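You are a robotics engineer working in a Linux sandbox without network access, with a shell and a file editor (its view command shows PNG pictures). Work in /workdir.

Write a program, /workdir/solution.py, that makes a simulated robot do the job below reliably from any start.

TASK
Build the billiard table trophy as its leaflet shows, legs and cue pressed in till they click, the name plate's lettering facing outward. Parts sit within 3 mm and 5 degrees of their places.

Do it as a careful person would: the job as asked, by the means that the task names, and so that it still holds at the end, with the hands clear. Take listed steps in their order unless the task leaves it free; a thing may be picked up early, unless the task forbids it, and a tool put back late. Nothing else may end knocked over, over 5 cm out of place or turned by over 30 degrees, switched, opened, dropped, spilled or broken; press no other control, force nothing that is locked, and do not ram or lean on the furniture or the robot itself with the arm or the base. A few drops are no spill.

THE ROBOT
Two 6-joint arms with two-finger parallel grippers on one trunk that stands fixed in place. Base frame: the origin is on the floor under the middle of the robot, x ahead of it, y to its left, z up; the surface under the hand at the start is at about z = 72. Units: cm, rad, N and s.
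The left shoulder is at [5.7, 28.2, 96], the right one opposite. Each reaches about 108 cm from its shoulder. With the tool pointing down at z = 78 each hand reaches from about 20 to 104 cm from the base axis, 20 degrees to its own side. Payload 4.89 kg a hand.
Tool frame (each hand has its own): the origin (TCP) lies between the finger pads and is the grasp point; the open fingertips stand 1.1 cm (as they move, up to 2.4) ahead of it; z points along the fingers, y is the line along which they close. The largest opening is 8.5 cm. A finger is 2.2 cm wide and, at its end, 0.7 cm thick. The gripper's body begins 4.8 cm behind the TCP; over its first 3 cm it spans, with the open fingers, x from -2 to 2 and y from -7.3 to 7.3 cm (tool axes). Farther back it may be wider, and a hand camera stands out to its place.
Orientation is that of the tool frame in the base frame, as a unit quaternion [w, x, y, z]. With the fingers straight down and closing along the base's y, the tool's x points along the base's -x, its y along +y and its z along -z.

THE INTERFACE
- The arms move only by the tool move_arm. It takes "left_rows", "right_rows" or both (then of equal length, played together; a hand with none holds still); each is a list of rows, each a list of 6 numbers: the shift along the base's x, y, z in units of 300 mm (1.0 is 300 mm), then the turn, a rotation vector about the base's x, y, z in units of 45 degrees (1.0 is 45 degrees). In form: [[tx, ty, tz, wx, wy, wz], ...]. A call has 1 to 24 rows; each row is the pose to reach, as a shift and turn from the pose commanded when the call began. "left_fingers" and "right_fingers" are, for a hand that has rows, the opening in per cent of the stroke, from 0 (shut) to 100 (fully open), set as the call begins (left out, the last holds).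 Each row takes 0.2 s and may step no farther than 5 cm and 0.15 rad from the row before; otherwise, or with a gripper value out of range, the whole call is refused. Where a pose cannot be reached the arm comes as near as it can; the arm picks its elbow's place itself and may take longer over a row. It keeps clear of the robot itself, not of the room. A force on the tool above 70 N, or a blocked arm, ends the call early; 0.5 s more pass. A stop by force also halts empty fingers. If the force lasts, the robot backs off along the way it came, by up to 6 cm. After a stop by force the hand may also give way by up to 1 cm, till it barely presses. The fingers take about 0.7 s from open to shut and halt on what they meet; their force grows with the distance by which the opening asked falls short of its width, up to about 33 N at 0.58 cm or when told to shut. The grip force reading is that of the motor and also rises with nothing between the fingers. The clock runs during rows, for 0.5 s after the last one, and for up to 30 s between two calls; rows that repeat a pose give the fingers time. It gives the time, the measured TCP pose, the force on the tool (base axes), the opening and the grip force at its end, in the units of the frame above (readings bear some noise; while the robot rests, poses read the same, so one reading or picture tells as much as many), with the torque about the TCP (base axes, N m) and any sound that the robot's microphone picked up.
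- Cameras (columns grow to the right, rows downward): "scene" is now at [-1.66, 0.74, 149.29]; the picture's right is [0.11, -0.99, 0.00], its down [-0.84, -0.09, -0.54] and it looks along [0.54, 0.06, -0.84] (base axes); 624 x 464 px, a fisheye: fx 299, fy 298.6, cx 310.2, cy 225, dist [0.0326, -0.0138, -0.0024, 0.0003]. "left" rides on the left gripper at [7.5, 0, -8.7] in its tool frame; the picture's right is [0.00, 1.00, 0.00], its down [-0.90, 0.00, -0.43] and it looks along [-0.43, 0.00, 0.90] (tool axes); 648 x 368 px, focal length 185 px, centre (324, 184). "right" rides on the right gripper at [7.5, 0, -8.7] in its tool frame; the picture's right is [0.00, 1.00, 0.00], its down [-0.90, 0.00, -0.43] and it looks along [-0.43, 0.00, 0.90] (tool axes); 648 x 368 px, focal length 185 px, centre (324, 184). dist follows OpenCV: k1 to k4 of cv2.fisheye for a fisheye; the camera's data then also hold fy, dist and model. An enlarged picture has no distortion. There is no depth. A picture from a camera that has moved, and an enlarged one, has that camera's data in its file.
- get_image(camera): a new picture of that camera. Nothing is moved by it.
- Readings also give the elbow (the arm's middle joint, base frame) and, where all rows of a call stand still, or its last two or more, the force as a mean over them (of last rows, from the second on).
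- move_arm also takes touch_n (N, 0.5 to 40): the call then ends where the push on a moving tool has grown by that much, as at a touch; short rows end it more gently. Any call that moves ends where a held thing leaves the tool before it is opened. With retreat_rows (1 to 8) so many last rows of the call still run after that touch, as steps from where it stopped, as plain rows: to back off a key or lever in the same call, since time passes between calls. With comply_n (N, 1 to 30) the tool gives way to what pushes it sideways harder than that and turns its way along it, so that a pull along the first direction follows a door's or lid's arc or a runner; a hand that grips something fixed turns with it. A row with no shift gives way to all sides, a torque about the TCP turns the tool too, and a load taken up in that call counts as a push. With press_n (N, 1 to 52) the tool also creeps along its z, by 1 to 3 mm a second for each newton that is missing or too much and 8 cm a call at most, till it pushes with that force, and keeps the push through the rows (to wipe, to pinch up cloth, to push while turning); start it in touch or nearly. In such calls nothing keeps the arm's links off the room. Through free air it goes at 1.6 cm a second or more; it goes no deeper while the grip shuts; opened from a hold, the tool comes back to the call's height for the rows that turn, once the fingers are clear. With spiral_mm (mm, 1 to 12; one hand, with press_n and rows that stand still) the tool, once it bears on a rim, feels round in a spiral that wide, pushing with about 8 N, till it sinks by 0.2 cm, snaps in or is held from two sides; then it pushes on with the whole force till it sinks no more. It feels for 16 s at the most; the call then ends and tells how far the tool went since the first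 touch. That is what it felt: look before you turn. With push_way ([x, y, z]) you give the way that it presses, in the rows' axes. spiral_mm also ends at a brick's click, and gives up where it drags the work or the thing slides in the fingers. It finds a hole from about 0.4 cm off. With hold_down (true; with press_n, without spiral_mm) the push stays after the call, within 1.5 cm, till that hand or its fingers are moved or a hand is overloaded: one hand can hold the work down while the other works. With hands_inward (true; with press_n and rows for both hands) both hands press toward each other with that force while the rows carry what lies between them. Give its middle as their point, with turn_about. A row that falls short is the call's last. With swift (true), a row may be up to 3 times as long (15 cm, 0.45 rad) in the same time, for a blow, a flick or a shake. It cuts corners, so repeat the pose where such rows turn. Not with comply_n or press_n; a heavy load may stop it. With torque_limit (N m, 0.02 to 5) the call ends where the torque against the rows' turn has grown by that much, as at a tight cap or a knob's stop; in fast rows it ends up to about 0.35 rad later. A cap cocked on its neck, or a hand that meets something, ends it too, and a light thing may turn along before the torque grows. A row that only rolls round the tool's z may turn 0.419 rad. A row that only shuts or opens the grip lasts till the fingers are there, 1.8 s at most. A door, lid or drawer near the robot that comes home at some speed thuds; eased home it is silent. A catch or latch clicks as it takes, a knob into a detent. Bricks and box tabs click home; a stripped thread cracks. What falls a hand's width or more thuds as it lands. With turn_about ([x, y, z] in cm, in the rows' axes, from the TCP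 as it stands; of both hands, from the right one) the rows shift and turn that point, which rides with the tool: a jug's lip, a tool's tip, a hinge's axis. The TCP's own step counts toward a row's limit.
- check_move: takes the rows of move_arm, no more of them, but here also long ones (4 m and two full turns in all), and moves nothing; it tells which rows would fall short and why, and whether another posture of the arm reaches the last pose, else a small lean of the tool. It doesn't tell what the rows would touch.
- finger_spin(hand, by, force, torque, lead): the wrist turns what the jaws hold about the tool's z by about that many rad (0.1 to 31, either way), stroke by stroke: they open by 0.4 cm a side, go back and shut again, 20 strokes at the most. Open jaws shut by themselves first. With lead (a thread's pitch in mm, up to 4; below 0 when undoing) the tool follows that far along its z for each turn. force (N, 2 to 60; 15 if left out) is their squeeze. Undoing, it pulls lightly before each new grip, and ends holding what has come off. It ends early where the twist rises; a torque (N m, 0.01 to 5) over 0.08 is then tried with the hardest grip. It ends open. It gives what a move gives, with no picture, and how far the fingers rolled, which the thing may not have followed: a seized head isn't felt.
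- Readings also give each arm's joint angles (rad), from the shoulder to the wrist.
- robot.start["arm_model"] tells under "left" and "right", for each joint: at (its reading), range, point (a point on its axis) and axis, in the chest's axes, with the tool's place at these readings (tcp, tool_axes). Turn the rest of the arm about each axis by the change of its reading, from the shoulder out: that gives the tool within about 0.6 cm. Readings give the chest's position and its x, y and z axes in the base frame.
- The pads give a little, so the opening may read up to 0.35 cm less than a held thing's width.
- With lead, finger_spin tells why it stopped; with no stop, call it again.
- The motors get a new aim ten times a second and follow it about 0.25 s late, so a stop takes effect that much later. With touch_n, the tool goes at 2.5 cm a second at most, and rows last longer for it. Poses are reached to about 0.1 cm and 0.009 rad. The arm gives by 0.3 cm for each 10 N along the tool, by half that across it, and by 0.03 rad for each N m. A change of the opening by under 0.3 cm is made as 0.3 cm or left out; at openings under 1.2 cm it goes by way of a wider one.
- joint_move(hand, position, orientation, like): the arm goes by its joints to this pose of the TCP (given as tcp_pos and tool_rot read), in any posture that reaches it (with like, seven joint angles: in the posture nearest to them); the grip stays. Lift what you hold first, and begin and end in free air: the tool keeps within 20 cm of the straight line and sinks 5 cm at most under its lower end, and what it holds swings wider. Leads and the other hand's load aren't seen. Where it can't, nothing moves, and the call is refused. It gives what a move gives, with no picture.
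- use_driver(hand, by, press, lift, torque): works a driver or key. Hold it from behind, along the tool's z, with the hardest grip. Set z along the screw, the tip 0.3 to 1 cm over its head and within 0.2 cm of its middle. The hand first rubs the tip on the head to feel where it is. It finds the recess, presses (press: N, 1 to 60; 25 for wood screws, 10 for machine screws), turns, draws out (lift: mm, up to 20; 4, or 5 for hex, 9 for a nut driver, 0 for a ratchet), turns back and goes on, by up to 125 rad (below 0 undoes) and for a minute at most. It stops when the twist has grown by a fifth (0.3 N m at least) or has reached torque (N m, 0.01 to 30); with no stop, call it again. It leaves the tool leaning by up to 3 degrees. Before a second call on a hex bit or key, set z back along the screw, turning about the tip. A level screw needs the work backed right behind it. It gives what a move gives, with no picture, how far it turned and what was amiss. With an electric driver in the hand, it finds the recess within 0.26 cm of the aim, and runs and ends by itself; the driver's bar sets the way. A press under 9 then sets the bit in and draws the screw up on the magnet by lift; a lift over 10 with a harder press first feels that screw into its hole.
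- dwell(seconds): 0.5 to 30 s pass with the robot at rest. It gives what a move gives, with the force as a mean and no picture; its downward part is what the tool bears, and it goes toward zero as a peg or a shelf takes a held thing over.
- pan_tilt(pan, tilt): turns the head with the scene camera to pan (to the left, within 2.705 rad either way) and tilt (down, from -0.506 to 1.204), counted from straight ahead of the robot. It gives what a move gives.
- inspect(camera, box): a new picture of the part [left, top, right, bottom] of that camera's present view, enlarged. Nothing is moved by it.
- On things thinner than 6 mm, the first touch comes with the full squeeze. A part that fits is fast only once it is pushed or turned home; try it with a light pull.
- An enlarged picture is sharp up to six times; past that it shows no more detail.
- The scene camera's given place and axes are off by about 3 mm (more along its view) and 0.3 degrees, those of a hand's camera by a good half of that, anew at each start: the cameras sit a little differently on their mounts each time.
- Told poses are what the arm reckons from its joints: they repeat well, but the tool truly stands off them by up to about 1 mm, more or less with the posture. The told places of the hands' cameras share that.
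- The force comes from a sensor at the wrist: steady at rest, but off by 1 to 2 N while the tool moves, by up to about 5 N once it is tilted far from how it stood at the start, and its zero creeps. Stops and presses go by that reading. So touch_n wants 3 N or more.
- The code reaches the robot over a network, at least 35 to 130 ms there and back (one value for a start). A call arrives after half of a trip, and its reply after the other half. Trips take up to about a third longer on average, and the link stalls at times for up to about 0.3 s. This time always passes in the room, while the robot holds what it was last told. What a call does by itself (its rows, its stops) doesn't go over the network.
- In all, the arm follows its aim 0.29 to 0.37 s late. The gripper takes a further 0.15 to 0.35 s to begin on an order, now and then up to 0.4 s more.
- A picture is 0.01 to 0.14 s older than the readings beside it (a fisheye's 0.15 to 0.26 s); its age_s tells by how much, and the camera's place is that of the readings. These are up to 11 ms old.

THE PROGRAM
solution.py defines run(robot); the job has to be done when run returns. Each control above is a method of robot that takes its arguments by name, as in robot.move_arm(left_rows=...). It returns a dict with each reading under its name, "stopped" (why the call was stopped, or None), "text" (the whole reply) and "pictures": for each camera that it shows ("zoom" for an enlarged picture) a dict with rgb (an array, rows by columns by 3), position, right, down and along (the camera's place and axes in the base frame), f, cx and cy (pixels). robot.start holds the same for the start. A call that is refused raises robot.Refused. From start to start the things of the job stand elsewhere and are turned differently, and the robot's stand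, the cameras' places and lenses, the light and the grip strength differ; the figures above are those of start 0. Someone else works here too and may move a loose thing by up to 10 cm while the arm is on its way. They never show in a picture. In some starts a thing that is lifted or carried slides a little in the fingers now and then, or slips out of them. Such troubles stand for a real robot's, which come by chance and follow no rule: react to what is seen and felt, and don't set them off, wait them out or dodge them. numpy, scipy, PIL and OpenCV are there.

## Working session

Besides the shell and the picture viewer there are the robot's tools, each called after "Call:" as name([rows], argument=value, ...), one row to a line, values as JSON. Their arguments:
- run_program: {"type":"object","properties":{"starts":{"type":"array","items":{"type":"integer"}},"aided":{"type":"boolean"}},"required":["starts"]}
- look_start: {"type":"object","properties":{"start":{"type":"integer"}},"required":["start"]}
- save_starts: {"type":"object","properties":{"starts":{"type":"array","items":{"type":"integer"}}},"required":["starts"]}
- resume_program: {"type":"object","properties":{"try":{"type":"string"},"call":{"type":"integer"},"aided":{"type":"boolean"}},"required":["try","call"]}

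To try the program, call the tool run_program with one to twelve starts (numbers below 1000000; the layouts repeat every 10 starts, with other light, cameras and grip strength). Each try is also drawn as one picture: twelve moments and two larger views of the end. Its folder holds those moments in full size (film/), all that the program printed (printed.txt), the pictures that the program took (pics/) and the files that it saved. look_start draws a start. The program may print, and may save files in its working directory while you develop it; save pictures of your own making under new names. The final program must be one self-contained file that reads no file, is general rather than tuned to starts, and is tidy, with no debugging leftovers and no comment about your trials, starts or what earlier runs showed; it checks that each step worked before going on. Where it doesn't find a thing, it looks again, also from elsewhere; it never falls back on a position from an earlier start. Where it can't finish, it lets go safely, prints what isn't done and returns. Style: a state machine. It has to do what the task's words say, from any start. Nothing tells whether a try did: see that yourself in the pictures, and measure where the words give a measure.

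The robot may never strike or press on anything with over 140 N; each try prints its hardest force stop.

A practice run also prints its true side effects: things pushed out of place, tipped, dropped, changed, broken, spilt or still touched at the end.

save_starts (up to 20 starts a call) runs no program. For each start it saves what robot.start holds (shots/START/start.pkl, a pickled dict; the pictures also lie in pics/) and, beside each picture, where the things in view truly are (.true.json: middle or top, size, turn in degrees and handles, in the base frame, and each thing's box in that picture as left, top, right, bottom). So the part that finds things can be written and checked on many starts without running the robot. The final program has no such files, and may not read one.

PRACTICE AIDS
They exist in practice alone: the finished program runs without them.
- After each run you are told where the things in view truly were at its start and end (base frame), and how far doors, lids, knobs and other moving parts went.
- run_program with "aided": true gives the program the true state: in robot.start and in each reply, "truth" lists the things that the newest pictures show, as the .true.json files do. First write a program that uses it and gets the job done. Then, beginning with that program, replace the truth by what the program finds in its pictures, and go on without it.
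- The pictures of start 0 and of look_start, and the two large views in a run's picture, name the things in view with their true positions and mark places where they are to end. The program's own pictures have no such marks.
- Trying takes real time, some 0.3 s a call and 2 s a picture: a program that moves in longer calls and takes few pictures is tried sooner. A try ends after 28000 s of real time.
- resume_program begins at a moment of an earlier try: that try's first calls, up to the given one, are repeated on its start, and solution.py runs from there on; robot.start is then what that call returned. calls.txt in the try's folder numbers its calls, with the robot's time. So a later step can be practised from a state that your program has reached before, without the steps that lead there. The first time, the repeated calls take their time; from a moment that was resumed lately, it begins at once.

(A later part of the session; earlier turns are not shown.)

```bash
cd /workdir; cat src/a_head.py src/b_shapes.py
```

```text
"""Builds the billiard table trophy with two arms.

Lengths are in cm and angles in rad.  A pose is a 4 x 4 matrix.  Every thing on the bench has a
small solid model; the models are found in the pictures by colour and fitted to the edges there,
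and the same models tell which grips and paths are free.
"""
from dataclasses import dataclass, field
from enum import Enum, auto
from functools import cached_property, lru_cache
from itertools import groupby, product, takewhile

import cv2
import numpy as np
from scipy.ndimage import maximum_filter1d
from scipy.optimize import least_squares
from scipy.spatial.transform import Rotation

BENCH_Z = 72.0
X, Y, Z = np.eye(3)
deg = np.radians
CLOCK, KEEP = [0, 0], [0]  # DBG
import time, pickle  # DBG
np.set_printoptions(precision=2, suppress=True, linewidth=200)  # DBG
def note(*a): open('log.txt', 'a').write('%3d %5.1f ' % (CLOCK[1], CLOCK[0]) + ' '.join('%.2f' % x if isinstance(x, (float, np.floating)) else ps(x) if getattr(x, 'shape', 0) == (4, 4) else str(x) for x in a) + '\n')  # DBG
def ps(T): return '(%.2f %.2f %.2f | %.1f %.1f %.1f)' % (*T[:3, 3], *Rotation.from_matrix(T[:3, :3]).as_euler('xyz', degrees=True))  # DBG


# ---------------------------------------------------------------------------- poses

def pose(place=(0, 0, 0), turn=(0, 0, 0)):
    """The pose with this place and this rotation vector."""
    T = np.eye(4)
    T[:3, :3] = Rotation.from_rotvec(turn).as_matrix()
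    T[:3, 3] = place
    return T


def flat(x, y, z, yaw=0.0):
    return pose((x, y, z), (0, 0, yaw))


def inv(T):
    out = np.eye(4)
    out[:3, :3] = T[:3, :3].T
    out[:3, 3] = -T[:3, :3].T @ T[:3, 3]
    return out


def carry(T, points):
    return np.asarray(points, float) @ T[:3, :3].T + T[:3, 3]


def turn_of(T):
    return Rotation.from_matrix(T[:3, :3]).as_rotvec()


def yaw_of(T):
    return np.arctan2(T[1, 0], T[0, 0])


def shifted(T, shift):
    return pose(shift) @ T


def raised(T, height):
    return shifted(T, height * Z)


def unit(v):
    v = np.asarray(v, float)
    return v / np.maximum(np.linalg.norm(v, axis=-1, keepdims=True), 1e-9)


def dot(a, b):
    return np.einsum('...k,...k->...', a, b)


def gap_between(A, B):
    """Distance and angle between two poses."""
    return np.linalg.norm(A[:3, 3] - B[:3, 3]), np.linalg.norm(turn_of(A @ inv(B)))


def change_between(A, B):
    """How far two poses differ, as the shift of a point some way out."""
    return np.dot(gap_between(A, B), [1, 8])


def frange(low, high, step):
    """Evenly spread values from low to high, no farther apart than step."""
    return np.linspace(low, high, int(np.ceil(abs(high - low) / step - 1e-9)) + 1)


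# ---------------------------------------------------------------------------- solid models

BENCH, BLUE, WOOD, BLACK, BRASS, PALE, RED, IVORY, GREEN = range(9)
BOX, ROUND, SPHERE = range(3)


class Solids:
    """Boxes, cylinders and spheres, kept in arrays for distances and lines of sight."""

    def __init__(self, poses=(), halves=(), kinds=()):
        self.poses = np.reshape(poses, (-1, 4, 4))
        self.halves = np.reshape(halves, (-1, 3))
        self.kinds = np.asarray(kinds, int)

    def __add__(self, other):
        return Solids(np.concatenate([self.poses, other.poses]), np.vstack([self.halves, other.halves]),
                      np.concatenate([self.kinds, other.kinds]))

    def at(self, T):
        return Solids(T @ self.poses, self.halves, self.kinds)

    def only(self, keep):
        return Solids(self.poses[keep], self.halves[keep], self.kinds[keep])

    def local(self, points):
        return (points[None] - self.poses[:, None, :3, 3]) @ self.poses[:, :3, :3]

    def distances(self, points):
        """Signed distance of each point (columns) from each solid (rows)."""
        q = np.abs(self.local(points))
        turned, ball = self.kinds == ROUND, self.kinds == SPHERE
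        q[turned, :, 0], q[turned, :, 1] = np.hypot(q[turned, :, 0], q[turned, :, 1]), -99
        q[ball, :, 0], q[ball, :, 1:] = np.linalg.norm(q[ball], axis=2), -99
        q -= self.halves[:, None]
        inside = np.minimum(np.maximum(np.maximum(q[..., 0], q[..., 1]), q[..., 2]), 0)
        np.maximum(q, 0, out=q)
        return np.sqrt(dot(q, q)) + inside

    @cached_property
    def bounds(self):
        extent = np.einsum('nij,nj->ni', np.abs(self.poses[:, :3, :3]), self.halves)
        return self.poses[:, :3, 3] - extent, self.poses[:, :3, 3] + extent

    def clearance(self, balls, most=2.0):
        """The least room between the solids and the balls (rows of middle and radius), up to most."""
        points, reach = balls[:, :3], balls[:, 3:] + most
        low, high = self.bounds
        some = np.flatnonzero(np.all((low < (points + reach).max(0)) & (high > (points - reach).min(0)), axis=1))
        close = np.ones((len(some), len(points)), bool)
        for k in range(3):
            close &= (low[some, k, None] < points[:, k] + reach[:, 0]) & (high[some, k, None] > points[:, k] - reach[:, 0])
        if not close.any():
            return most
        balls = balls[close.any(0)]
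        return min(most, (self.only(some[close.any(1)]).distances(balls[:, :3]) - balls[:, 3]).min())

    def near(self, point, reach):
        return self.only(self.distances(np.array([point]))[:, 0] < reach)

    def hide(self, points, eye, shrink=0.05):
        """Which of the points are hidden from the eye."""
        start = self.local(points)
        ray = self.local(eye[None]) - start + 1e-9
        half = self.halves[:, None] - shrink
        a, b = (-half - start) / ray, (half - start) / ray
        enter, leave = np.minimum(a, b).max(2), np.maximum(a, b).min(2)
        for kind, axes in ((ROUND, 2), (SPHERE, 3)):
            k = self.kinds == kind
            s, r = start[k, :, :axes], ray[k, :, :axes]
            middle = -dot(s, r) / dot(r, r)
            chord = middle ** 2 - (dot(s, s) - half[k, :, 0] ** 2) / dot(r, r)
            chord = np.sign(chord) * np.sqrt(np.abs(chord))
            enter[k], leave[k] = np.maximum(enter[k], middle - chord), np.minimum(leave[k], middle + chord)
        return (np.maximum(enter, 0) < np.minimum(leave, 1)).any(0)


class Shape:
    """A thing's model: its solids, the edges that a camera can see, and points of its skin.

    A row of `edges` holds a point, the edge's direction, the normals of the two faces that meet
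    there and their colour.  A row of `skin` holds a point, its normal and its colour.
    """

    def __init__(self, spacing=0.3):
        self.spacing = spacing
        self.solids = Solids()
        self.edges = np.zeros((0, 13))
        self.skin = np.zeros((0, 7))
        self.cones = np.zeros((0, 6))
        self.radius = None

    @staticmethod
    def rows(points, *columns):
        return np.hstack([points] + [np.broadcast_to(c, (len(points), np.shape(c)[-1])) for c in columns])

    def add_edges(self, points, along, normal_a, normal_b, colour):
        self.edges = np.vstack([self.edges, self.rows(points, along, normal_a, normal_b, [colour])])

    def add_skin(self, points, normal, colour):
        self.skin = np.vstack([self.skin, self.rows(points, normal, [colour])])

    def middles(self, half, step):
        count = max(1, int(round(2 * half / step)))
        return ((np.arange(count) + 0.5) / count * 2 - 1) * half

    def box(self, xs, ys, zs, colour, frame=np.eye(4), solid=True):
        low, high = np.transpose([xs, ys, zs])
        T, half = frame @ pose((low + high) / 2), (high - low) / 2
        axes, middle = T[:3, :3].T, T[:3, 3]
        for i, j, k in ((0, 1, 2), (1, 2, 0), (2, 0, 1)):
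            line = middle + self.middles(half[i], self.spacing)[:, None] * axes[i]
            for a in (-1, 1):
                for b in (-1, 1):
                    points = line + a * half[j] * axes[j] + b * half[k] * axes[k]
                    self.add_edges(points, axes[i], a * axes[j], b * axes[k], colour)
            u, v = np.meshgrid(self.middles(half[j], 2 * self.spacing), self.middles(half[k], 2 * self.spacing))
            face = middle + u.reshape(-1, 1) * axes[j] + v.reshape(-1, 1) * axes[k]
            for a in (-1, 1):
                self.add_skin(face + a * half[i] * axes[i], a * axes[i], colour)
        if solid:
            self.solids += Solids(T, half, [BOX])
        return self

    def ring(self, radius):
        angles = self.middles(np.pi, min(0.55, self.spacing / radius))
        return np.column_stack([np.cos(angles), np.sin(angles), 0 * angles])

    def lathe(self, x, y, profile, colour):
        """A turned body on an upright axis; the profile lists (z, radius) from below."""
        foot = np.array([x, y, 0.0])
        slopes = [(r1 - r0) / (z1 - z0) for (z0, r0), (z1, r1) in zip(profile, profile[1:])]
        for i, (z, r) in enumerate(profile):
            out = self.ring(r)
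            below = unit(out - slopes[i - 1] * Z) if i else -Z + 0 * out
            above = unit(out - slopes[i] * Z) if i < len(slopes) else Z + 0 * out
            if above[0, 2] > below[0, 2]:
                self.add_edges(foot + z * Z + r * out, np.cross(Z, out), below, above, colour)
        for (z0, r0), (z1, r1), slope in zip(profile, profile[1:], slopes):
            for z in (z0 + z1) / 2 + self.middles((z1 - z0) / 2, self.spacing):
                r = r0 + slope * (z - z0)
                out = self.ring(r)[::2]
                self.cones = np.vstack([self.cones, (x, y, z, r, slope, colour)])
                self.add_skin(foot + z * Z + r * out, unit(out - slope * Z), colour)
            count = int(abs(r1 - r0) / 0.16) + 1
            for share in (np.arange(count) + 0.5) / count:
                r = r0 + (r1 - r0) * share
                self.solids += Solids(pose((x, y, z0 + (z1 - z0) * share)), (r, r, (z1 - z0) / 2 / count), [ROUND])
        return self

    def spot(self, x, y, z, radius, colour):
        """A hole or a dot in a face of this colour that looks up."""
        out, middle = self.ring(radius), np.array([x, y, z])
        self.add_edges(middle + radius * out, np.cross(Z, out), Z, Z - 0.01 * out, colour)
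        self.skin = self.skin[np.linalg.norm(self.skin[:, :3] - middle, axis=1) > radius + 0.1]
        return self

    def slot(self, y, z, half_length, half_width, colour):
        line = np.array([0, y, z]) + self.middles(half_length, self.spacing)[:, None] * X
        for side in (-1, 1):
            self.add_edges(line + side * half_width * Y, X, Z, Z - 0.01 * side * Y, colour)
            self.add_edges(np.array([[side * half_length, y, z]]), Y, Z, Z - 0.01 * side * X, colour)
        self.skin = self.skin[np.linalg.norm(self.skin[:, None, :3] - line, axis=2).min(1) > half_width + 0.1]
        return self

    def sphere(self, radius, colour):
        self.radius, self.colour = radius, colour
        self.solids += Solids(np.eye(4), [radius] * 3, [SPHERE])
        for z in self.middles(1, 0.25):
            out = self.ring(1)[::2] * np.sqrt(1 - z * z) + z * Z
            self.add_skin(radius * out, out, colour)
        poles = np.vstack([np.eye(3), -np.eye(3)])
        self.add_skin(radius * poles, poles, colour)
        return self

    def add(self, other, T):
        """Takes in another model, standing upright at this pose."""
        for name, ways in (('edges', (3, 6, 9)), ('skin', (3,)), ('cones', ())):
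            rows = getattr(other, name).copy()
            rows[:, :3] = carry(T, rows[:, :3])
            for k in ways:
                rows[:, k:k + 3] = rows[:, k:k + 3] @ T[:3, :3].T
            setattr(self, name, np.vstack([getattr(self, name), rows]))
        self.solids += other.solids.at(T)
        return self

    def done(self):
        """Drops the edges and skin that lie in seams."""
        point, a, b = self.edges[:, :3], self.edges[:, 6:9], self.edges[:, 9:12]
        boxes = self.solids.only(self.solids.kinds == BOX)
        if len(boxes.kinds):
            seam = [boxes.distances(point + 0.05 * side).min(0) < -0.01 for side in (a - b, b - a, a + b)]
            self.edges = self.edges[~np.any(seam, 0)]
            self.skin = self.skin[boxes.distances(self.skin[:, :3] + 0.05 * self.skin[:, 3:6]).min(0) > 0]
        self.points = np.vstack([self.skin[:, :3], self.edges[::2, :3]])
        self.low, self.high = self.points.min(0), self.points.max(0)
        self.middle = (self.low + self.high) / 2
        self.size = np.linalg.norm(self.points - self.middle, axis=1).max()
        return self

    def outline(self, eye):
        """The edges as seen from the eye: rows of point, direction, outward way, colour, weight."""
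        if self.radius:
            distance, toward = np.linalg.norm(eye), unit(eye)
            u = unit(np.cross(toward, [0.3, 0.5, 0.1]))
            out = self.ring(2) @ np.array([u, np.cross(toward, u), toward])
            share = self.radius / distance
            points = self.radius * (share * toward + np.sqrt(1 - share ** 2) * out)
            return self.rows(points, np.cross(toward, out), out, [self.colour], [1])
        point, along, a, b, colour = np.split(self.edges, [3, 6, 9, 12], axis=1)
        sight = unit(eye - point)
        face_a, face_b, sharp = dot(a, sight), dot(b, sight), dot(a, b)
        front, back = np.maximum(face_a, face_b), np.minimum(face_a, face_b)
        marking, crease = sharp > 0.9999, back > 0.05
        weight = np.where(marking, front > 0.2, np.where(crease, 0.3 * (sharp < 0.5), front > 0.0))
        outward = np.where(marking[:, None], unit(b - a), a + b)
        found = [self.rows(point, along, outward, colour, weight[:, None])[weight > 0]]
        x, y, z, r, slope, colour = self.cones.T
        cosine = (r + slope * (eye[2] - z)) / (np.hypot(eye[0] - x, eye[1] - y) + 1e-9)
        for side in (-1, 1):
            angle = np.arctan2(eye[1] - y, eye[0] - x) + side * np.arccos(np.clip(cosine, -1, 1))
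            out = np.column_stack([np.cos(angle), np.sin(angle), 0 * angle])
            points = np.column_stack([x, y, z]) + r[:, None] * out
            rows = self.rows(points, unit(Z + slope[:, None] * out), out, colour[:, None], [1])
            found.append(rows[np.abs(cosine) < 0.98])
        return np.vstack(found)


def pin(top, foot):
    return [(foot, 0.295), (top - 0.15, 0.295), (top, 0.18)]


def both(half):
    return -half, half


def plinth_shape():
    shape = Shape(0.4).box(both(12), both(8.2), (0, PLINTH_TOP), PALE)
    for x, y in LEG_HOLES + [CUE_HOLE]:
        shape.spot(x, y, PLINTH_TOP, 0.6, PALE)
    return shape.slot(SLOT_Y, PLINTH_TOP, 4.05, 0.19, PALE).done()


def holder_shape():
    shape = Shape(0.4).box(both(7.18), both(13.48), (0, HOLDER_TOP), PALE)
    for x, y in HOLDER_LEG_HOLES + HOLDER_BALL_HOLES:
        shape.spot(x, y, HOLDER_TOP, 0.7, PALE)
    return shape.done()


def leg_shape():
    body = [(1.2, 1.07), (1.56, 1.095), (1.92, 0.835), (2.7, 0.915), (3.65, 1.13), (LEG_SHOULDER, 1.14)]
    shape = Shape(0.2).lathe(0, 0, [(0, 0.455), (0.16, 0.58), (1.2, 0.58)], WOOD).lathe(0, 0, body, WOOD)
    return shape.lathe(0, 0, pin(6.2, LEG_SHOULDER), BRASS).done()


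def beam_shape():
    shape = Shape().box(both(8.98), both(0.9), (0, BEAM_TOP), BLACK)
    for side in (-1, 1):
        shape.spot(6.6 * side, 0, BEAM_TOP, 0.36, BLACK).lathe(8.2 * side, 0, pin(3.8, BEAM_TOP), BRASS)
    return shape.lathe(0, 0, pin(2.35, BEAM_TOP), BRASS).done()


def slate_shape(half_width, pin_x, ball_hole):
    shape = Shape().box(both(half_width), both(5.3), (0, 0.9), BLUE).spot(*ball_hole, 0.9, 0.7, BLUE)
    return shape.spot(pin_x, 4.4, 0.9, 0.36, BLUE).spot(pin_x, -4.4, 0.9, 0.36, BLUE).done()


def rail_shape(lower, upper, half_width, cushion, holes, dots):
    """A rail along x with its cushion toward +y."""
    shape = Shape(0.25).box(both(lower), both(half_width), (0, 0.7), WOOD)
    shape.box(both(upper), both(half_width), (0.7, 1.4), WOOD)
    shape.box(both(cushion), (half_width, half_width + 0.4), (0.35, 1.27), BLUE)
    for x in both(holes):
        shape.spot(x, 0, 1.4 if upper > lower else 0.7, 0.36, WOOD)
    for x in dots:
        shape.spot(x, 0, 1.4, 0.12, WOOD)
    return shape.done()


def cue_shape():
    shape = Shape().lathe(0, 0, [(0, 0.455), (0.16, 0.58), (1.2, 0.58)], BRASS).lathe(0, 0, [(1.2, 0.75), (1.5, 0.75)], BRASS)
    shape.lathe(0, 0, [(1.5, 0.59), (6.75, 0.54)], WOOD).lathe(0, 0, [(6.75, 0.54), (13.6, 0.25)], BRASS)
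    return shape.lathe(0, 0, [(13.6, 0.25), (14.1, 0.25)], PALE).lathe(0, 0, [(14.1, 0.24), (14.3, 0.24)], BLUE).done()


def bead_shape(colour):
    return Shape().lathe(0, 0, [(0, 1.4), (0.45, 1.77), (1.35, 1.77), (1.8, 1.4)], colour).spot(0, 0, 1.8, 0.45, colour).done()


def bar_shape():
    shape = Shape(0.5).box(both(9.47), both(2.89), (0, 1.42), WOOD)
    for x in (-6.1, 0, 6.1):
        shape.spot(x, 0, 1.42, 0.36, WOOD)
    return shape.done()


def abacus_shape():
    shape = Shape(0.6).box(both(12), both(4.5), (0, 0.8), PALE).box(both(9.4), both(2.9), (0.8, 2.2), WOOD)
    for x in (-6.1, 0, 6.1):
        shape.lathe(x, 0, [(2.2, 0.35), (19, 0.35)], BENCH)
    return shape.done()


PLINTH_TOP, HOLDER_TOP, LEG_SHOULDER, BEAM_TOP = 2.6, 1.8, 5.2, 1.6
LEG_HOLES = [(-6.6, 5.8), (6.6, 5.8), (-6.6, -3.0), (6.6, -3.0)]
CUE_HOLE, SLOT_Y = (10.4, -6.2), -6.4
HOLDER_LEG_HOLES = [(-3, -11), (3, -11), (-3, -5), (3, -5)]
HOLDER_BALL_HOLES = [(-5.2, 1), (0, 1), (5.2, 1)]

BALLS = ('white ball', 'red ball', 'yellow ball')
TURNED = ('leg', 'cue')
SHAPES = {
    'plinth': plinth_shape(),
    'holder': holder_shape(),
    'leg': leg_shape(),
    'beam': beam_shape(),
    'middle slate': slate_shape(2.88, 0, (0, 0)),
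    'end slate': slate_shape(2.98, 2.2, (-1.0, -1.4)),
    'short rail': rail_shape(5.29, 3.39, 0.78, 2.99, 4.4, 1.7 * np.arange(-1, 2)),
    'long rail': rail_shape(7.29, 8.99, 0.88, 6.83, 8.2, 1.8 * np.arange(-3, 4)),
    'white ball': Shape().sphere(1.1, IVORY).done(),
    'red ball': Shape().sphere(1.1, RED).done(),
    'yellow ball': Shape().sphere(1.1, BRASS).done(),
    'plate': Shape(0.25).box(both(3.98), both(0.16), (0, 3.78), BRASS).done(),
    'cue': cue_shape(),
    'leaflet': Shape(1.0).box(both(21), (0, 0.3), (0, 29.7), PALE, pose((0, 0, 0.2), (-deg(30), 0, 0))).done(),
    'score board': Shape(0.6).box(both(9.0), both(2.4), (0, 1.95), PALE).box(both(7.7), both(0.2), (1.95, 16.3), GREEN).done(),
    'abacus': abacus_shape(),
    'bar': bar_shape(),
    'nut': Shape().lathe(0, 0, [(0, 1.39), (1, 1.39)], BRASS).spot(0, 0, 1, 0.35, BRASS).done(),
    'white bead': bead_shape(IVORY),
    'red bead': bead_shape(RED),
    'yellow bead': bead_shape(BRASS),
}
```

```bash
cd /workdir; cat src/c_vision.py
```

```text
# ---------------------------------------------------------------------------- pictures

COLOUR_MODEL = np.array([
    # colour, share, then mean and spread of log(red/green), log(blue/green) and log(green), the bench's being 0
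    (BENCH, 0.87, -0.01, 0.01, 0.05, 0.03, 0.05, 0.10),
    (BENCH, 0.13, 0.08, -0.21, -0.18, 0.04, 0.10, 0.13),
    (BLUE, 0.51, -1.12, 0.77, -0.38, 0.14, 0.05, 0.14),
    (BLUE, 0.25, -0.85, 0.65, -0.33, 0.11, 0.05, 0.12),
    (BLUE, 0.24, -0.58, 0.61, -1.16, 0.30, 0.15, 0.41),
    (WOOD, 0.24, 0.26, -0.19, -0.81, 0.05, 0.14, 0.25),
    (WOOD, 0.21, 0.36, -0.58, -0.99, 0.05, 0.25, 0.25),
    (WOOD, 0.18, 0.45, -1.37, -1.25, 0.05, 0.29, 0.29),
    (WOOD, 0.17, 0.12, 0.04, -0.51, 0.06, 0.09, 0.20),
    (WOOD, 0.12, -0.06, 0.20, -0.09, 0.06, 0.06, 0.19),
    (WOOD, 0.08, 0.52, -0.73, -2.02, 0.09, 0.23, 0.25),
    (BLACK, 0.54, -0.05, 0.15, -0.90, 0.04, 0.06, 0.33),
    (BLACK, 0.36, 0.31, -0.69, -1.97, 0.06, 0.12, 0.24),
    (BLACK, 0.10, 0.17, -0.45, -1.43, 0.06, 0.23, 0.30),
    (BRASS, 0.40, 0.14, -1.29, -0.56, 0.04, 0.37, 0.28),
    (BRASS, 0.29, 0.26, -2.13, -0.51, 0.07, 0.47, 0.21),
    (BRASS, 0.21, 0.05, -0.40, -0.26, 0.05, 0.22, 0.34),
    (BRASS, 0.10, 0.29, -1.00, -1.26, 0.08, 0.48, 0.40),
    (PALE, 0.77, -0.17, 0.25, 0.18, 0.03, 0.05, 0.14),
    (PALE, 0.16, 0.09, -0.23, -0.67, 0.06, 0.20, 0.28),
    (PALE, 0.07, -0.12, 0.16, -0.79, 0.04, 0.07, 0.40),
    (RED, 0.67, 1.61, -0.82, -1.95, 0.39, 0.48, 0.35),
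    (RED, 0.33, 0.87, -0.44, -1.09, 0.24, 0.54, 0.34),
    (IVORY, 0.72, -0.14, 0.20, 0.16, 0.04, 0.06, 0.15),
    (IVORY, 0.28, 0.00, -0.04, -0.30, 0.09, 0.19, 0.24),
    (GREEN, 1.00, -0.70, -0.42, -1.60, 0.15, 0.15, 0.30),
])


def colour_table():
    """For each step of red/green, blue/green and brightness, how likely each colour is."""
    steps = np.stack(np.meshgrid(*[np.arange(n) for n in COLOUR_STEPS], indexing='ij'), -1)
    features = (steps / COLOUR_SCALE + COLOUR_LOW).astype(np.float32)
    table = np.zeros(COLOUR_STEPS + (GREEN + 1,), np.float32)
    for colour, share, *figures in COLOUR_MODEL:
        off = (features - figures[:3]) / figures[3:]
        table[..., int(colour)] += share ** 0.5 / np.prod(figures[3:]) * (1 + dot(off, off) / 9) ** -4.5
    return (table / table.max(-1, keepdims=True)) ** 0.4


COLOUR_STEPS, COLOUR_SCALE, COLOUR_LOW = (100, 72, 24), np.array([36, 22, 6.5]), np.array([-1.3, -2.1, -3.0])
COLOUR_TABLE = colour_table()


def bench_colour(rgb):
    """The colour that the bench has in a picture; all other colours are judged against it."""
    pixels = rgb.reshape(-1, 3) + 4.0
    red, blue = np.log(pixels[:, 0] / pixels[:, 1]), np.log(pixels[:, 2] / pixels[:, 1])
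    like = (red > 0.1) & (red < 0.45) & (blue > -0.7) & (blue < -0.15) & (pixels[:, 1] > 90)
    return np.median(pixels[like], axis=0) - 4 if like.sum() > 500 else np.array([185.0, 145.0, 100.0])


def merged(tiles, focal):
    """One picture made of several enlarged parts of the same view."""
    spans = [(np.array([[0, 0], t['rgb'].shape[1::-1]]) - [t['cx'], t['cy']]) * focal / t['f'] for t in tiles]
    low, high = np.floor(np.min(spans, axis=(0, 1))), np.ceil(np.max(spans, axis=(0, 1)))
    size = tuple((high - low).astype(int))
    rgb = np.zeros(size[::-1] + (3,), np.uint8)
    for tile, span in zip(tiles, spans):
        scale = focal / tile['f']
        warp = np.column_stack([scale * np.eye(2), span[0] - low + (scale - 1) / 2])
        cv2.warpAffine(tile['rgb'], warp, size, rgb, cv2.INTER_LINEAR, cv2.BORDER_TRANSPARENT)
    return dict(tiles[0], rgb=rgb, f=focal, cx=-low[0], cy=-low[1])


class View:
    """A pinhole picture and the pose of its camera (x right, y down, z along the view)."""

    def __init__(self, picture, bench, correction=np.eye(4), blockers=Solids()):
        axes = np.column_stack([picture[name] for name in ('right', 'down', 'along')])
        self.told = pose(picture['position'], Rotation.from_matrix(axes).as_rotvec())
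        self.camera = self.told @ correction
        self.focal = picture['f']
        self.centre = np.array([picture['cx'], picture['cy']]) - 0.5
        self.image = cv2.GaussianBlur(picture['rgb'].astype(np.float32), (0, 0), 0.8)
        self.size = np.array(self.image.shape[1::-1])
        self.bench, self.blockers = bench, blockers
        self.id = CLOCK[1]  # DBG

    @cached_property
    def cells(self):
        """Each pixel's row in the table of colours."""
        red, green, blue = cv2.split(np.log(cv2.blur(self.image, (3, 3)) / self.bench.astype(np.float32) + 0.04))
        index = 0
        for feature, low, scale, steps in zip((red - green, blue - green, green), COLOUR_LOW, COLOUR_SCALE, COLOUR_STEPS):
            index = index * steps + np.clip(np.rint((feature - low) * scale), 0, steps - 1).astype(np.int32)
        return index

    def spots(self, pixels):
        return tuple(np.clip(np.rint(pixels[..., k]), 0, self.size[k] - 1).astype(int) for k in (1, 0))

    def match(self, points, colour):
        """How well the picture shows this colour at these points, from 0 to 1."""
        return self.match_at(self.project(points), colour)

    def match_at(self, pixels, colour):
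        return COLOUR_TABLE.reshape(-1, GREEN + 1)[self.cells[self.spots(pixels)], colour] * self.shows(pixels, 0)

    def contrast(self, points, others):
        step = self.image[self.spots(self.project(points))] - self.image[self.spots(self.project(others))]
        return np.minimum(np.sqrt(dot(step, step)) / 50, 1)

    @property
    def eye(self):
        return self.camera[:3, 3]

    def project(self, points):
        q = (points - self.eye) @ self.camera[:3, :3]
        return self.centre + self.focal * q[..., :2] / np.maximum(q[..., 2:], 0.5)

    def shows(self, pixels, margin=3):
        return np.all((pixels > margin) & (pixels < self.size - 1 - margin), axis=-1)

    def on_level(self, pixel, z):
        ray = self.camera[:3, :3] @ np.append((np.asarray(pixel) - self.centre) / self.focal, 1)
        return self.eye + ray * (z - self.eye[2]) / ray[2]

    def sample(self, image, pixels):
        pixels = pixels.astype(np.float32)
        return cv2.remap(image, pixels[..., 0], pixels[..., 1], cv2.INTER_LINEAR, borderMode=cv2.BORDER_REPLICATE)


@dataclass
class Fit:
    """A model's fitted pose, the share of its edges found there, and the pose's uncertainty."""
    pose: np.ndarray
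    quality: float = 0.0
    seen: float = 0.0
    error: np.ndarray = field(default_factory=lambda: np.full(6, np.inf))
    marks: list = field(default_factory=list)


class EdgeSearch:
    """The edges of a model at one pose, and how sharply the pictures change across each of them."""
    STEP = 0.5
    BIAS = 0.5          # px by which blur moves the sharpest edge toward its dark side

    def __init__(self, shape, T, views, blockers, frame, reach):
        parts = [self.gather(shape, T, view, blockers, frame) for view in views]
        self.views, self.parts = views, parts
        self.rates = np.vstack([p['rates'] for p in parts])
        self.weight = np.concatenate([p['weight'] for p in parts])
        self.whole = max(p['whole'] for p in parts)
        self.count = len(self.weight)
        if self.count:
            self.spread = np.linalg.norm(self.rates * reach, axis=1)
            half = int(np.clip(2.5 * np.percentile(self.spread, 90) + 5, 6, 90) / self.STEP)
            self.offsets = np.arange(-half, half + 1) * self.STEP
            profiles = [self.profiles(view, part) for view, part in zip(views, parts) if len(part['weight'])]
            self.strength, self.lean, self.suited = np.concatenate(profiles, axis=1)

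    @staticmethod
    def gather(shape, T, view, blockers, frame):
        eye = carry(inv(T), view.eye)
        rows = shape.outline(eye)
        if not shape.radius:
            rows = rows[~shape.solids.hide(rows[:, :3] + 0.12 * unit(eye - rows[:, :3]), eye)]
        whole = rows[:, 10].sum()
        points = carry(T, rows[:, :3])
        keep = view.shows(view.project(points), 5)
        beside = points + 0.1 * unit(rows[:, 6:9]) @ T[:3, :3].T
        keep[keep] = ~(blockers + view.blockers).hide(beside[keep] + 0.05 * unit(view.eye - points[keep]), view.eye, 0)
        rows, points = rows[keep], points[keep]
        pixels = view.project(points)
        along, outward = (view.project(points + 0.01 * rows[:, k:k + 3] @ T[:3, :3].T) - pixels for k in (3, 6))
        normal = unit(along)[:, ::-1] * [1, -1]
        normal *= np.where(dot(normal, outward) < 0, -1, 1)[:, None]
        pull = np.column_stack([dot(normal, view.project(points + 0.01 * axis) - pixels) * 100 for axis in np.eye(3)])
        rates = np.hstack([pull @ frame[:3, :3], np.cross(points - frame[:3, 3], pull) @ frame[:3, :3]])
        return dict(points=points, pixels=pixels, normal=normal, rates=rates, colour=rows[:, 9].astype(int),
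                    weight=rows[:, 10], plain=rows[:, 10] < 1, whole=whole)

    def profiles(self, view, part):
        normal = part['normal'][:, None]
        line = part['pixels'][:, None] + self.offsets[None, :, None] * normal
        across = normal[..., ::-1] * [1, -1]
        colours = sum(view.sample(view.image, line + k * across) for k in (-1.5, 0, 1.5)) / 3
        change, lean = np.zeros((2,) + line.shape[:2])
        change[:, 2:-2] = np.linalg.norm(colours[:, 4:] - colours[:, :-4], axis=2)
        light = colours.sum(2) + 15
        lean[:, 4:-4] = (light[:, :-8] - light[:, 8:]) / (light[:, :-8] + light[:, 8:])
        own = view.match_at(line, part['colour'][:, None])
        suited = (0.3 + 0.7 * np.roll(own, 6, axis=1)) * (1 - 0.35 * np.roll(own, -6, axis=1))
        return change / (change + 18) * view.shows(line, 1), lean, np.where(part['plain'][:, None], 1, suited)

    def scores(self, steps, slack):
        """How well each of these changes of the pose puts the model's edges on those of the pictures."""
        width = max(1, int(round(slack / self.STEP)))
        table = cv2.blur(maximum_filter1d(self.strength * self.suited, width + 1, axis=1), (width | 1, 1))
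        index = np.rint(steps @ self.rates.T / self.STEP).astype(int) + len(self.offsets) // 2
        return table[np.arange(self.count), np.clip(index, 0, len(self.offsets) - 1)] @ self.weight

    def best_step(self, reach, rng):
        """A search by chance over the changes of pose, narrowed round the best ones."""
        centres, width = np.zeros((1, 6)), 1.0
        spread = np.median(self.spread)
        while True:
            count = 2500 if width == 1 else 800
            steps = np.vstack([centres, centres[rng.integers(len(centres), size=count)]
                               + rng.normal(size=(count, 6)) * reach * width])
            score = self.scores(steps, 0.35 * width * spread) / self.weight.sum()
            score -= 0.004 * np.sum((steps / reach) ** 2, axis=1)
            centres = steps[np.argsort(-score)[:12]]
            if width * spread < 1.5:
                return centres[0]
            width *= 0.45

    def nearest(self, step, window):
        """For each edge, the offset and strength of the best mark near where this step puts it."""
        s, rows = self.strength, np.arange(self.count)
        peak = np.zeros(s.shape, bool)
        peak[:, 1:-1] = (s[:, 1:-1] >= s[:, :-2]) & (s[:, 1:-1] > s[:, 2:])
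        merit = peak * s * np.exp(-0.5 * ((self.offsets - (self.rates @ step)[:, None]) / window) ** 2)
        k = np.clip(merit.argmax(1), 1, s.shape[1] - 2)
        left, middle, right = s[rows, k - 1], s[rows, k], s[rows, k + 1]
        fine = np.clip((left - right) / np.minimum(2 * (left - 2 * middle + right), -1e-9), -0.5, 0.5)
        return self.offsets[k] + fine * self.STEP - self.BIAS * self.lean[rows, k], middle * (merit.max(1) > 0)


def fit_shape(shape, guess, views, sigma, blockers=Solids(), frame=None, rounds=3):
    """Fits a model to the pictures, starting from a guess.

    sigma tells how far off the guess may be, along and about the axes of frame.
    """
    if frame is None:
        frame = pose(carry(guess, shape.middle))
    sigma = np.maximum(sigma, 1e-5)
    rng = np.random.default_rng(0)
    total = np.zeros(6)

    def moved(change):
        return frame @ pose(change[:3], change[3:]) @ inv(frame) @ guess

    for turn in range(rounds):
        reach = sigma * (1, 0.25, 0.0)[min(turn, 2)] + 1e-6
        edges = EdgeSearch(shape, moved(total), views, blockers, frame @ pose(total[:3]), reach)
        if edges.count < 8:
            return Fit(guess)
        step = edges.best_step(reach, rng) if turn < 2 else np.zeros(6)
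        for window in (3.0, 2.0, 1.5, 1.2):
            offsets, strength = edges.nearest(step, window)
            for _ in range(2):
                miss = offsets - edges.rates @ step
                weight = edges.weight * np.clip(strength / 0.6, 0, 1) ** 2 / (1 + (2 * miss / window) ** 2) ** 2
                trust = weight / (0.5 ** 2 * max(1, weight.sum() / 60))
                pull = edges.rates.T * trust
                if shape.radius:        # a ball's outline swells or shrinks with the light, so its size tells little
                    pull -= np.outer(pull.sum(1), trust) / (trust.sum() + 1)
                    miss -= np.clip(np.median(miss), -1.5, 1.5)
                normal = pull @ edges.rates + np.diag(sigma ** -2)
                step = np.linalg.solve(normal, pull @ offsets - total / sigma ** 2)
        total += step
    found = np.clip((strength - 0.2) / 0.25, 0, 1) * np.exp(-0.5 * (miss / 1.3) ** 2)
    marks, first = [], 0
    for part in edges.parts:
        rows = slice(first, first + len(part['weight']))
        marks.append((carry(inv(moved(total - step)), part['points']), part['pixels'] + offsets[rows, None] * part['normal'],
                      part['normal'], weight[rows]))
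        first = rows.stop
    seen = min(1.0, edges.weight.sum() / edges.whole)
    if views[0].focal != 1400: pickle.dump(dict(call=CLOCK[1], views=[(v.id, v.camera, v.bench, vars(v.blockers)) for v in views], kind=next((k for k, s in SHAPES.items() if s is shape), getattr(shape, 'tag', '?')), guess=guess, pose=moved(total), sigma=sigma, frame=frame, blockers=vars(blockers)), open('fits.pkl', 'ab')) if KEEP[0] else 0  # DBG
    return Fit(moved(total), found @ edges.weight / edges.weight.sum(), seen, np.sqrt(np.diag(np.linalg.inv(normal))), marks)


def camera_error(views, fits):
    """How a hand's camera truly sits, and the plinth's pose, from the plinth's edges in several views."""
    start = fits[0].pose
    sigma = np.array([0.2] * 3 + [0.004] * 3 + [1, 1, 0.05, 0.002, 0.002, 0.1] + [0.03] * 3 * len(views))
    start = flat(*start[:2, 3], BENCH_Z, yaw_of(start))

    def misses(values):
        error, plinth, drifts = pose(*values[:6].reshape(2, 3)), start @ pose(*values[6:12].reshape(2, 3)), values[12:].reshape(-1, 3)
        rows = [values / sigma]
        for view, fit, drift in zip(views, fits, drifts):
            points, pixels, normals, weights = fit.marks[0]
            view.camera = shifted(view.told, drift) @ error
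            rows.append(dot(view.project(carry(plinth, points)) - pixels, normals) * np.sqrt(60 * weights / weights.sum()) / 0.5)
        return np.concatenate(rows)

    values = least_squares(misses, 0 * sigma, x_scale=sigma).x
    note('  drifts', values[12:], 'cost', np.sum(misses(values) ** 2))  # DBG
    return pose(*values[:6].reshape(2, 3)), start @ pose(*values[6:12].reshape(2, 3))
```

```bash
cd /workdir; cat src/d_find.py src/e_world.py
```

```text
# ---------------------------------------------------------------------------- finding things

@dataclass(eq=False)
class Thing:
    kind: str
    pose: np.ndarray
    merit: float = 0.0
    seen: float = 0.0
    exact: bool = False         # measured from close by
    hemmed: bool = False        # no grip has room to spare, so one that may brush a neighbour is tried

    @property
    def shape(self):
        return SHAPES[self.kind]

    @property
    def solids(self):
        return self.shape.solids.at(self.pose)

    @property
    def middle(self):
        return carry(self.pose, self.shape.middle)

    @property
    def points(self):
        return carry(self.pose, self.shape.points)


def solids_of(things):
    return sum((thing.solids for thing in things), Solids())


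def resting(kind, turn=(0, 0, 0)):
    """The pose of a thing turned so, with its middle over the origin and its lowest point on z = 0."""
    T = pose(turn=turn) @ pose(-SHAPES[kind].middle)
    return shifted(T, -carry(T, SHAPES[kind].points)[:, 2].min() * Z)


@lru_cache(maxsize=None)
def probes(kind, sight):
    """Points that must show a model's colours, and pairs of points that lie across its outline."""
    shape, rng = SHAPES[kind], np.random.default_rng(0)
    eye = shape.middle + 1e5 * unit(sight)
    facing, colours = shape.skin[:, 3:6] @ unit(sight), shape.skin[:, 6].astype(int)
    shown = (facing > 0.25) & ~shape.solids.hide(shape.skin[:, :3] + 0.15 * shape.skin[:, 3:6], eye)
    share = shown * facing / np.sqrt(np.bincount(colours, shown)[colours] + 1) + 1e-9
    skin = shape.skin[rng.choice(len(share), 64, p=share / share.sum())]
    rim = shape.outline(eye)
    across = unit(np.cross(rim[:, 3:6], sight))
    across *= np.sign(dot(across, rim[:, 6:9]))[:, None] * grid_step(kind)
    outside = ~shape.solids.hide(rim[:, :3] + across - 3 * shape.size * unit(sight), eye)
    pick = rng.permutation(np.flatnonzero(outside))[:48]
    return skin[:, :3], skin[:, 6].astype(int), (rim[:, :3] - 0.7 * across)[pick], (rim[:, :3] + across)[pick]


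def grid_step(kind):
    return float(np.clip(np.sort(SHAPES[kind].high - SHAPES[kind].low)[1] / 6, 0.4, 1.0))


def bench_grid(area, step):
    """Points on the bench's level over an area, given by its lowest and highest x and y."""
    xs, ys = np.meshgrid(*(frange(low, high, step) for low, high in zip(*area)))
    return np.stack([xs, ys, np.full(xs.shape, BENCH_Z)], -1)


def bench_area(view):
    """The part of the bench that the arms reach, from its front and right edges on."""
    points = bench_grid(REACHED_AREA, 1.0)
    bare = cv2.morphologyEx((view.match(points, BENCH) > 0.7).astype(np.uint8), cv2.MORPH_OPEN, np.ones((5, 5)))
    labels = cv2.connectedComponents(bare)[1]
    top = points[labels == 1 + np.bincount(labels.ravel(), minlength=2)[1:].argmax()]
    return np.array([top[:, :2].min(0), REACHED_AREA[1]]) if len(top) > 300 else REACHED_AREA


def proposals(kind, rest, view, area, blockers, count):
    """The poses on the bench within the area where the colours suit the model best."""
    shape, step = SHAPES[kind], grid_step(kind)
    seeds = bench_grid(area, step)
    main = np.bincount(shape.skin[:, 6].astype(int)).argmax()
    hits = view.match(seeds + carry(rest, shape.middle), main).astype(np.float32)
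    seeds = seeds[cv2.dilate(hits, np.ones((3, 3))) > 0.45]
    middles = seeds + carry(rest, shape.middle)
    seeds = seeds[~blockers.hide(middles + 3 * (view.eye - middles) / (view.eye - middles)[:, 2:], view.eye)]
    extent = np.linalg.norm(carry(rest, shape.points)[:, :2], axis=1).max()
    swing = 0.3 if kind in FACING_THE_ROBOT else np.pi
    yaws = [0.0] if extent < 2 else frange(-swing, swing, min(0.25, 1.5 * step / extent))[1:] - np.pi / 2
    patches = np.rint(3 * unit(view.eye - seeds)[:, :2]) @ [1, 10]
    found = [np.zeros((0, 5))]
    for patch in np.unique(patches):
        places = seeds[patches == patch]
        toward = unit(view.eye - places.mean(0))
        for yaw in yaws:
            T = flat(0, 0, 0, yaw) @ rest
            skin, colours, inner, outer = probes(kind, tuple(np.rint(3 * toward @ T[:3, :3])))
            skin, inner, outer = carry(T, skin), carry(T, inner), carry(T, outer)
            at = places[view.match(places[:, None] + skin[:12], colours[:12]).mean(1) > 0.35][:, None]
            score = view.match(at + skin, colours).mean(1) * view.contrast(at + inner, at + outer).mean(1)
            found.append(np.column_stack([score, at[:, 0], np.full(len(at), yaw)])[score > 0.15])
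    found, best = np.vstack(found), []
    while len(found) and len(best) < count:
        _, x, y, z, yaw = found[found[:, 0].argmax()]
        best.append(flat(x, y, z, yaw) @ rest)
        apart = np.hypot(found[:, 1] - x, found[:, 2] - y) > max(1.3, 0.35 * extent)
        found = found[apart | (np.cos(found[:, 4] - yaw) < 0.93)]
    return best


def support_level(thing, others):
    """The height of the highest flat top under the thing's middle."""
    level = BENCH_Z
    for other in others:
        if other.kind in SUPPORTS and other is not thing:
            x, y, _ = carry(inv(other.pose), thing.middle)
            if abs(x) < other.shape.high[0] + 0.1 and abs(y) < other.shape.high[1] + 0.1:
                level = max(level, other.pose[2, 3] + other.shape.high[2])
    return level


def ball_at_rest(ball, eye, obstacles):
    """The ball's pose, moved along the line of sight to the level at which it neither floats nor sinks in."""
    toward = eye - ball.middle
    levels = BENCH_Z + ball.shape.radius + np.array([0] + [SHAPES[kind].high[2] for kind in SUPPORTS])
    places = ball.middle + np.outer(np.append(0, levels - ball.middle[2]) / toward[2], toward)
    misfits = np.abs(obstacles.distances(places).min(0) - ball.shape.radius)
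    return ball.pose if misfits[0] < 0.35 else pose(places[misfits.argmin()])


def judged(kind, guess, views, sigma, others, frame=None):
    """The model fitted from this guess, with a merit for its edges and colours.

    A frame is given for a held part, whose colours count less in the shade of the hand.
    """
    shape = SHAPES[kind]
    blockers = solids_of(others)
    blockers = blockers.only(blockers.distances(np.linspace(carry(guess, shape.middle), views[0].eye, 25)).min(1) < shape.size + 3)
    fit = fit_shape(shape, guess, views, sigma, blockers, frame)
    thing, matches, shares = Thing(kind, fit.pose), [], []
    for view in views:
        skin, colours = probes(kind, tuple(np.rint(3 * unit(view.eye - thing.middle) @ fit.pose[:3, :3])))[:2]
        skin = carry(fit.pose, skin)
        shown = view.shows(view.project(skin)) & ~(blockers + view.blockers).hide(skin + 0.2 * unit(view.eye - skin), view.eye)
        matches += list(view.match(skin[shown], colours[shown]))
        shares.append(shown.mean())
    thing.seen = min(fit.seen, 1.2 * max(shares))
    if len(matches) > 5:
        colours = np.mean(matches) if frame is None else 0.5 + 0.5 * np.mean(matches)
        thing.merit = fit.quality ** 1.5 * colours * min(1.0, 0.2 + 1.5 * thing.seen)
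    return thing


def lettering(view, T, heights):
    """Whether the face that the plate turns to the camera has dark marks between these heights."""
    x, z = np.meshgrid(frange(-3, 3, 0.04), frange(*heights, 0.04))
    y = np.full(x.shape, 0.16 * np.sign(carry(inv(T), view.eye)[1]))
    face = view.sample(view.image[..., 0], view.project(carry(T, np.stack([x, y, z], -1))))
    dark = np.mean(face < 0.85 * cv2.morphologyEx(face, cv2.MORPH_CLOSE, np.ones((1, 11))))
    note('  lettering', heights, dark)  # DBG
    return dark > 0.07


def read_plate(view, T):
    """The plate's pose, turned so that the lettering is where the model has it: on the upper part of its -y face."""
    upper = lettering(view, T, (2.5, 3.5))
    lower = not upper and T[2, 2] < 0.7 and lettering(view, T, (0.3, 1.3))
    if lower:
        T = T @ pose(SHAPES['plate'].high[2] * Z, np.pi * Y)
    return T if (upper or lower) == (carry(inv(T), view.eye)[1] < 0) else T @ flat(0, 0, 0, np.pi)


def overlaps(thing, others):
    """Whether the thing would be in a place where another one is."""
    if thing.kind == 'leaflet' and any(o.kind == thing.kind and np.linalg.norm(o.middle - thing.middle) < 35 for o in others):
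        return True
    near = solids_of(other for other in others if other is not thing).near(thing.middle, thing.shape.size)
    if not len(near.kinds):
        return False
    core = thing.middle + 0.5 * (thing.points - thing.middle)
    return np.mean(near.distances(core).min(0) < -0.05) > 0.1 or np.mean(near.distances(thing.points).min(0) < -0.5) > 0.05


def search(kinds, turn, view, area, others, count):
    """Things of these kinds that lie turned so, on the bench or on a flat top; the best first."""
    levels = sorted({0.0} | {round(o.shape.high[2], 1) for o in others if o.kind in SUPPORTS})
    tall = solids_of(other for other in others if other.shape.size > 10) + view.blockers
    found = []
    for kind in kinds:
        sigma = np.array([1.3, 1.3, 0, 0, 0, 1.5 / SHAPES[kind].size]) * grid_step(kind) + [0, 0, 0.05, 0.003, 0.003, 0]
        for guess in proposals(kind, resting(kind, turn), view, area, tall, count):
            toward = view.eye - carry(guess, SHAPES[kind].middle)
            for level in levels if SHAPES[kind].size < 10 else [0.0]:
                raised = Thing(kind, shifted(guess, toward * level / toward[2]))
                if abs(support_level(raised, others) - BENCH_Z - level) < 0.3 and not overlaps(raised, others):
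                    found.append(judged(kind, raised.pose, [view], sigma, others))
    return sorted(found, key=lambda thing: -thing.merit)


SUPPORTS = ('plinth', 'holder', 'middle slate', 'end slate', 'bar')
FACING_THE_ROBOT = ('leaflet', 'abacus')
REACHED_AREA = np.array([(15.0, -65.0), (114.0, 80.0)])


# ---------------------------------------------------------------------------- what stands where

UPRIGHT, LYING, ON_ITS_BACK = (0, 0, 0), (0, deg(89), 0), (-np.pi / 2, 0, 0)
STOCK = [
    # kinds that look alike, how many there are, how they lie on the bench, least merit
    (('plinth',), 1, UPRIGHT, 0.35),
    (('holder',), 1, UPRIGHT, 0.35),
    (('leaflet',), 2, UPRIGHT, 0.12),
    (('score board',), 1, UPRIGHT, 0.18),
    (('bar',), 1, UPRIGHT, 0.3),
    (('abacus',), 1, UPRIGHT, 0.2),
    (('middle slate', 'end slate'), 3, UPRIGHT, 0.35),
    (('beam',), 2, UPRIGHT, 0.4),
    (('long rail',), 2, UPRIGHT, 0.4),
    (('short rail',), 2, UPRIGHT, 0.4),
    (('red bead', 'yellow bead', 'white bead', 'nut'), 9, UPRIGHT, 0.55),
    (('leg',), 4, LYING, 0.4),
    (('white ball',), 1, UPRIGHT, 0.45),
    (('red ball',), 1, UPRIGHT, 0.5),
    (('yellow ball',), 1, UPRIGHT, 0.55),
    (('cue',), 1, LYING, 0.4),
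    (('plate',), 1, ON_ITS_BACK, 0.5),
]
IN_HOLDER = {
    'leg': [flat(x, y, 0.6) for x, y in HOLDER_LEG_HOLES],
    'cue': [flat(-5, 11.9, 0.6)],
    'plate': [flat(1.15, 7, 0.4)],
    **{kind: [flat(x, y, HOLDER_TOP + 0.85) for x, y in HOLDER_BALL_HOLES] for kind in BALLS},
}


class World:
    """The things found so far."""

    def __init__(self):
        self.things = []
        self.refuted = []
        self.area = REACHED_AREA

    def named(self, *kinds):
        return [thing for thing in self.things if thing.kind in kinds]

    def but(self, *left_out):
        return [thing for thing in self.things if thing not in left_out]

    def obstacles(self, *left_out):
        """All that is in the way, with the bench and the billiard table at its right."""
        edge = self.area[0, 1] - 1
        fixed = Solids([pose((90, 0, BENCH_Z - 10)), pose((130, edge - 40, BENCH_Z - 1))], [(80, 150, 10), (80, 40, 10)], [BOX] * 2)
        return fixed + solids_of(self.but(*left_out))

    def sweep(self, eye):
        """Spots that cover the bench; first those with the most that is hidden from the eye."""
        corners, solids = [self.area[0] + 10, (98, 58)], solids_of(self.things)
        points = bench_grid(corners, 2.0).reshape(-1, 3) + Z
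        hidden = points[solids.hide(points, eye) & (solids.distances(points).min(0, initial=9) > 0.5)]
        return sorted(bench_grid(corners, 22).reshape(-1, 3), key=lambda spot: -np.sum(np.abs(hidden - spot).max(1) < 11))

    def forget_moved(self, view, things):
        """Drops those of the things that the view does not show where they were."""
        for thing in things:
            found = judged(thing.kind, thing.pose, [view], [0.3, 0.3, 0.1, 0.01, 0.01, 0.02], self.but(thing))
            if found.seen > 0.6 and found.merit < (0.55 if thing.shape.size < 10 else 0.3) * thing.merit:
                note('  gone', thing.kind, thing.pose, found.merit)  # DBG
                self.things.remove(thing)

    def discover(self, view, area, only=None):
        """Adds the missing things that the view shows, in the holder or within the area; gives the doubtful ones."""
        doubtful = []
        for kinds, count, turn, least in STOCK:
            missing = count - len(self.named(*kinds))
            if missing <= 0 or (only and not set(kinds) & set(only)):
                continue
            found = [judged(kinds[0], holder.pose @ seat, [view], [0.2, 0.2, 0.05, 0.01, 0.01, 0.01], self.things)
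                     for holder in self.named('holder') for seat in IN_HOLDER.get(kinds[0], [])]
            found = [thing for thing in found if thing.merit > 0.3]
            for thing in found + search(kinds, turn, view, area, self.things, 4 * missing + 16):
                others = self.but(*self.named('holder')) if thing in found else self.things
                refuted = any(old.kind == thing.kind and np.linalg.norm(old.middle - thing.middle) < 1.5 for old in self.refuted)
                if thing.merit > 0.1 and len(self.named(*kinds)) < count and not overlaps(thing, others):
                    sure = (thing.merit > least or thing in found) and (only or not refuted)
                    (self.things if sure else doubtful).append(thing)
                    if only or not (sure or 'nut' in kinds): note('  found' if sure else '  doubt', thing.kind, thing.pose, thing.merit)  # DBG
        return doubtful
```

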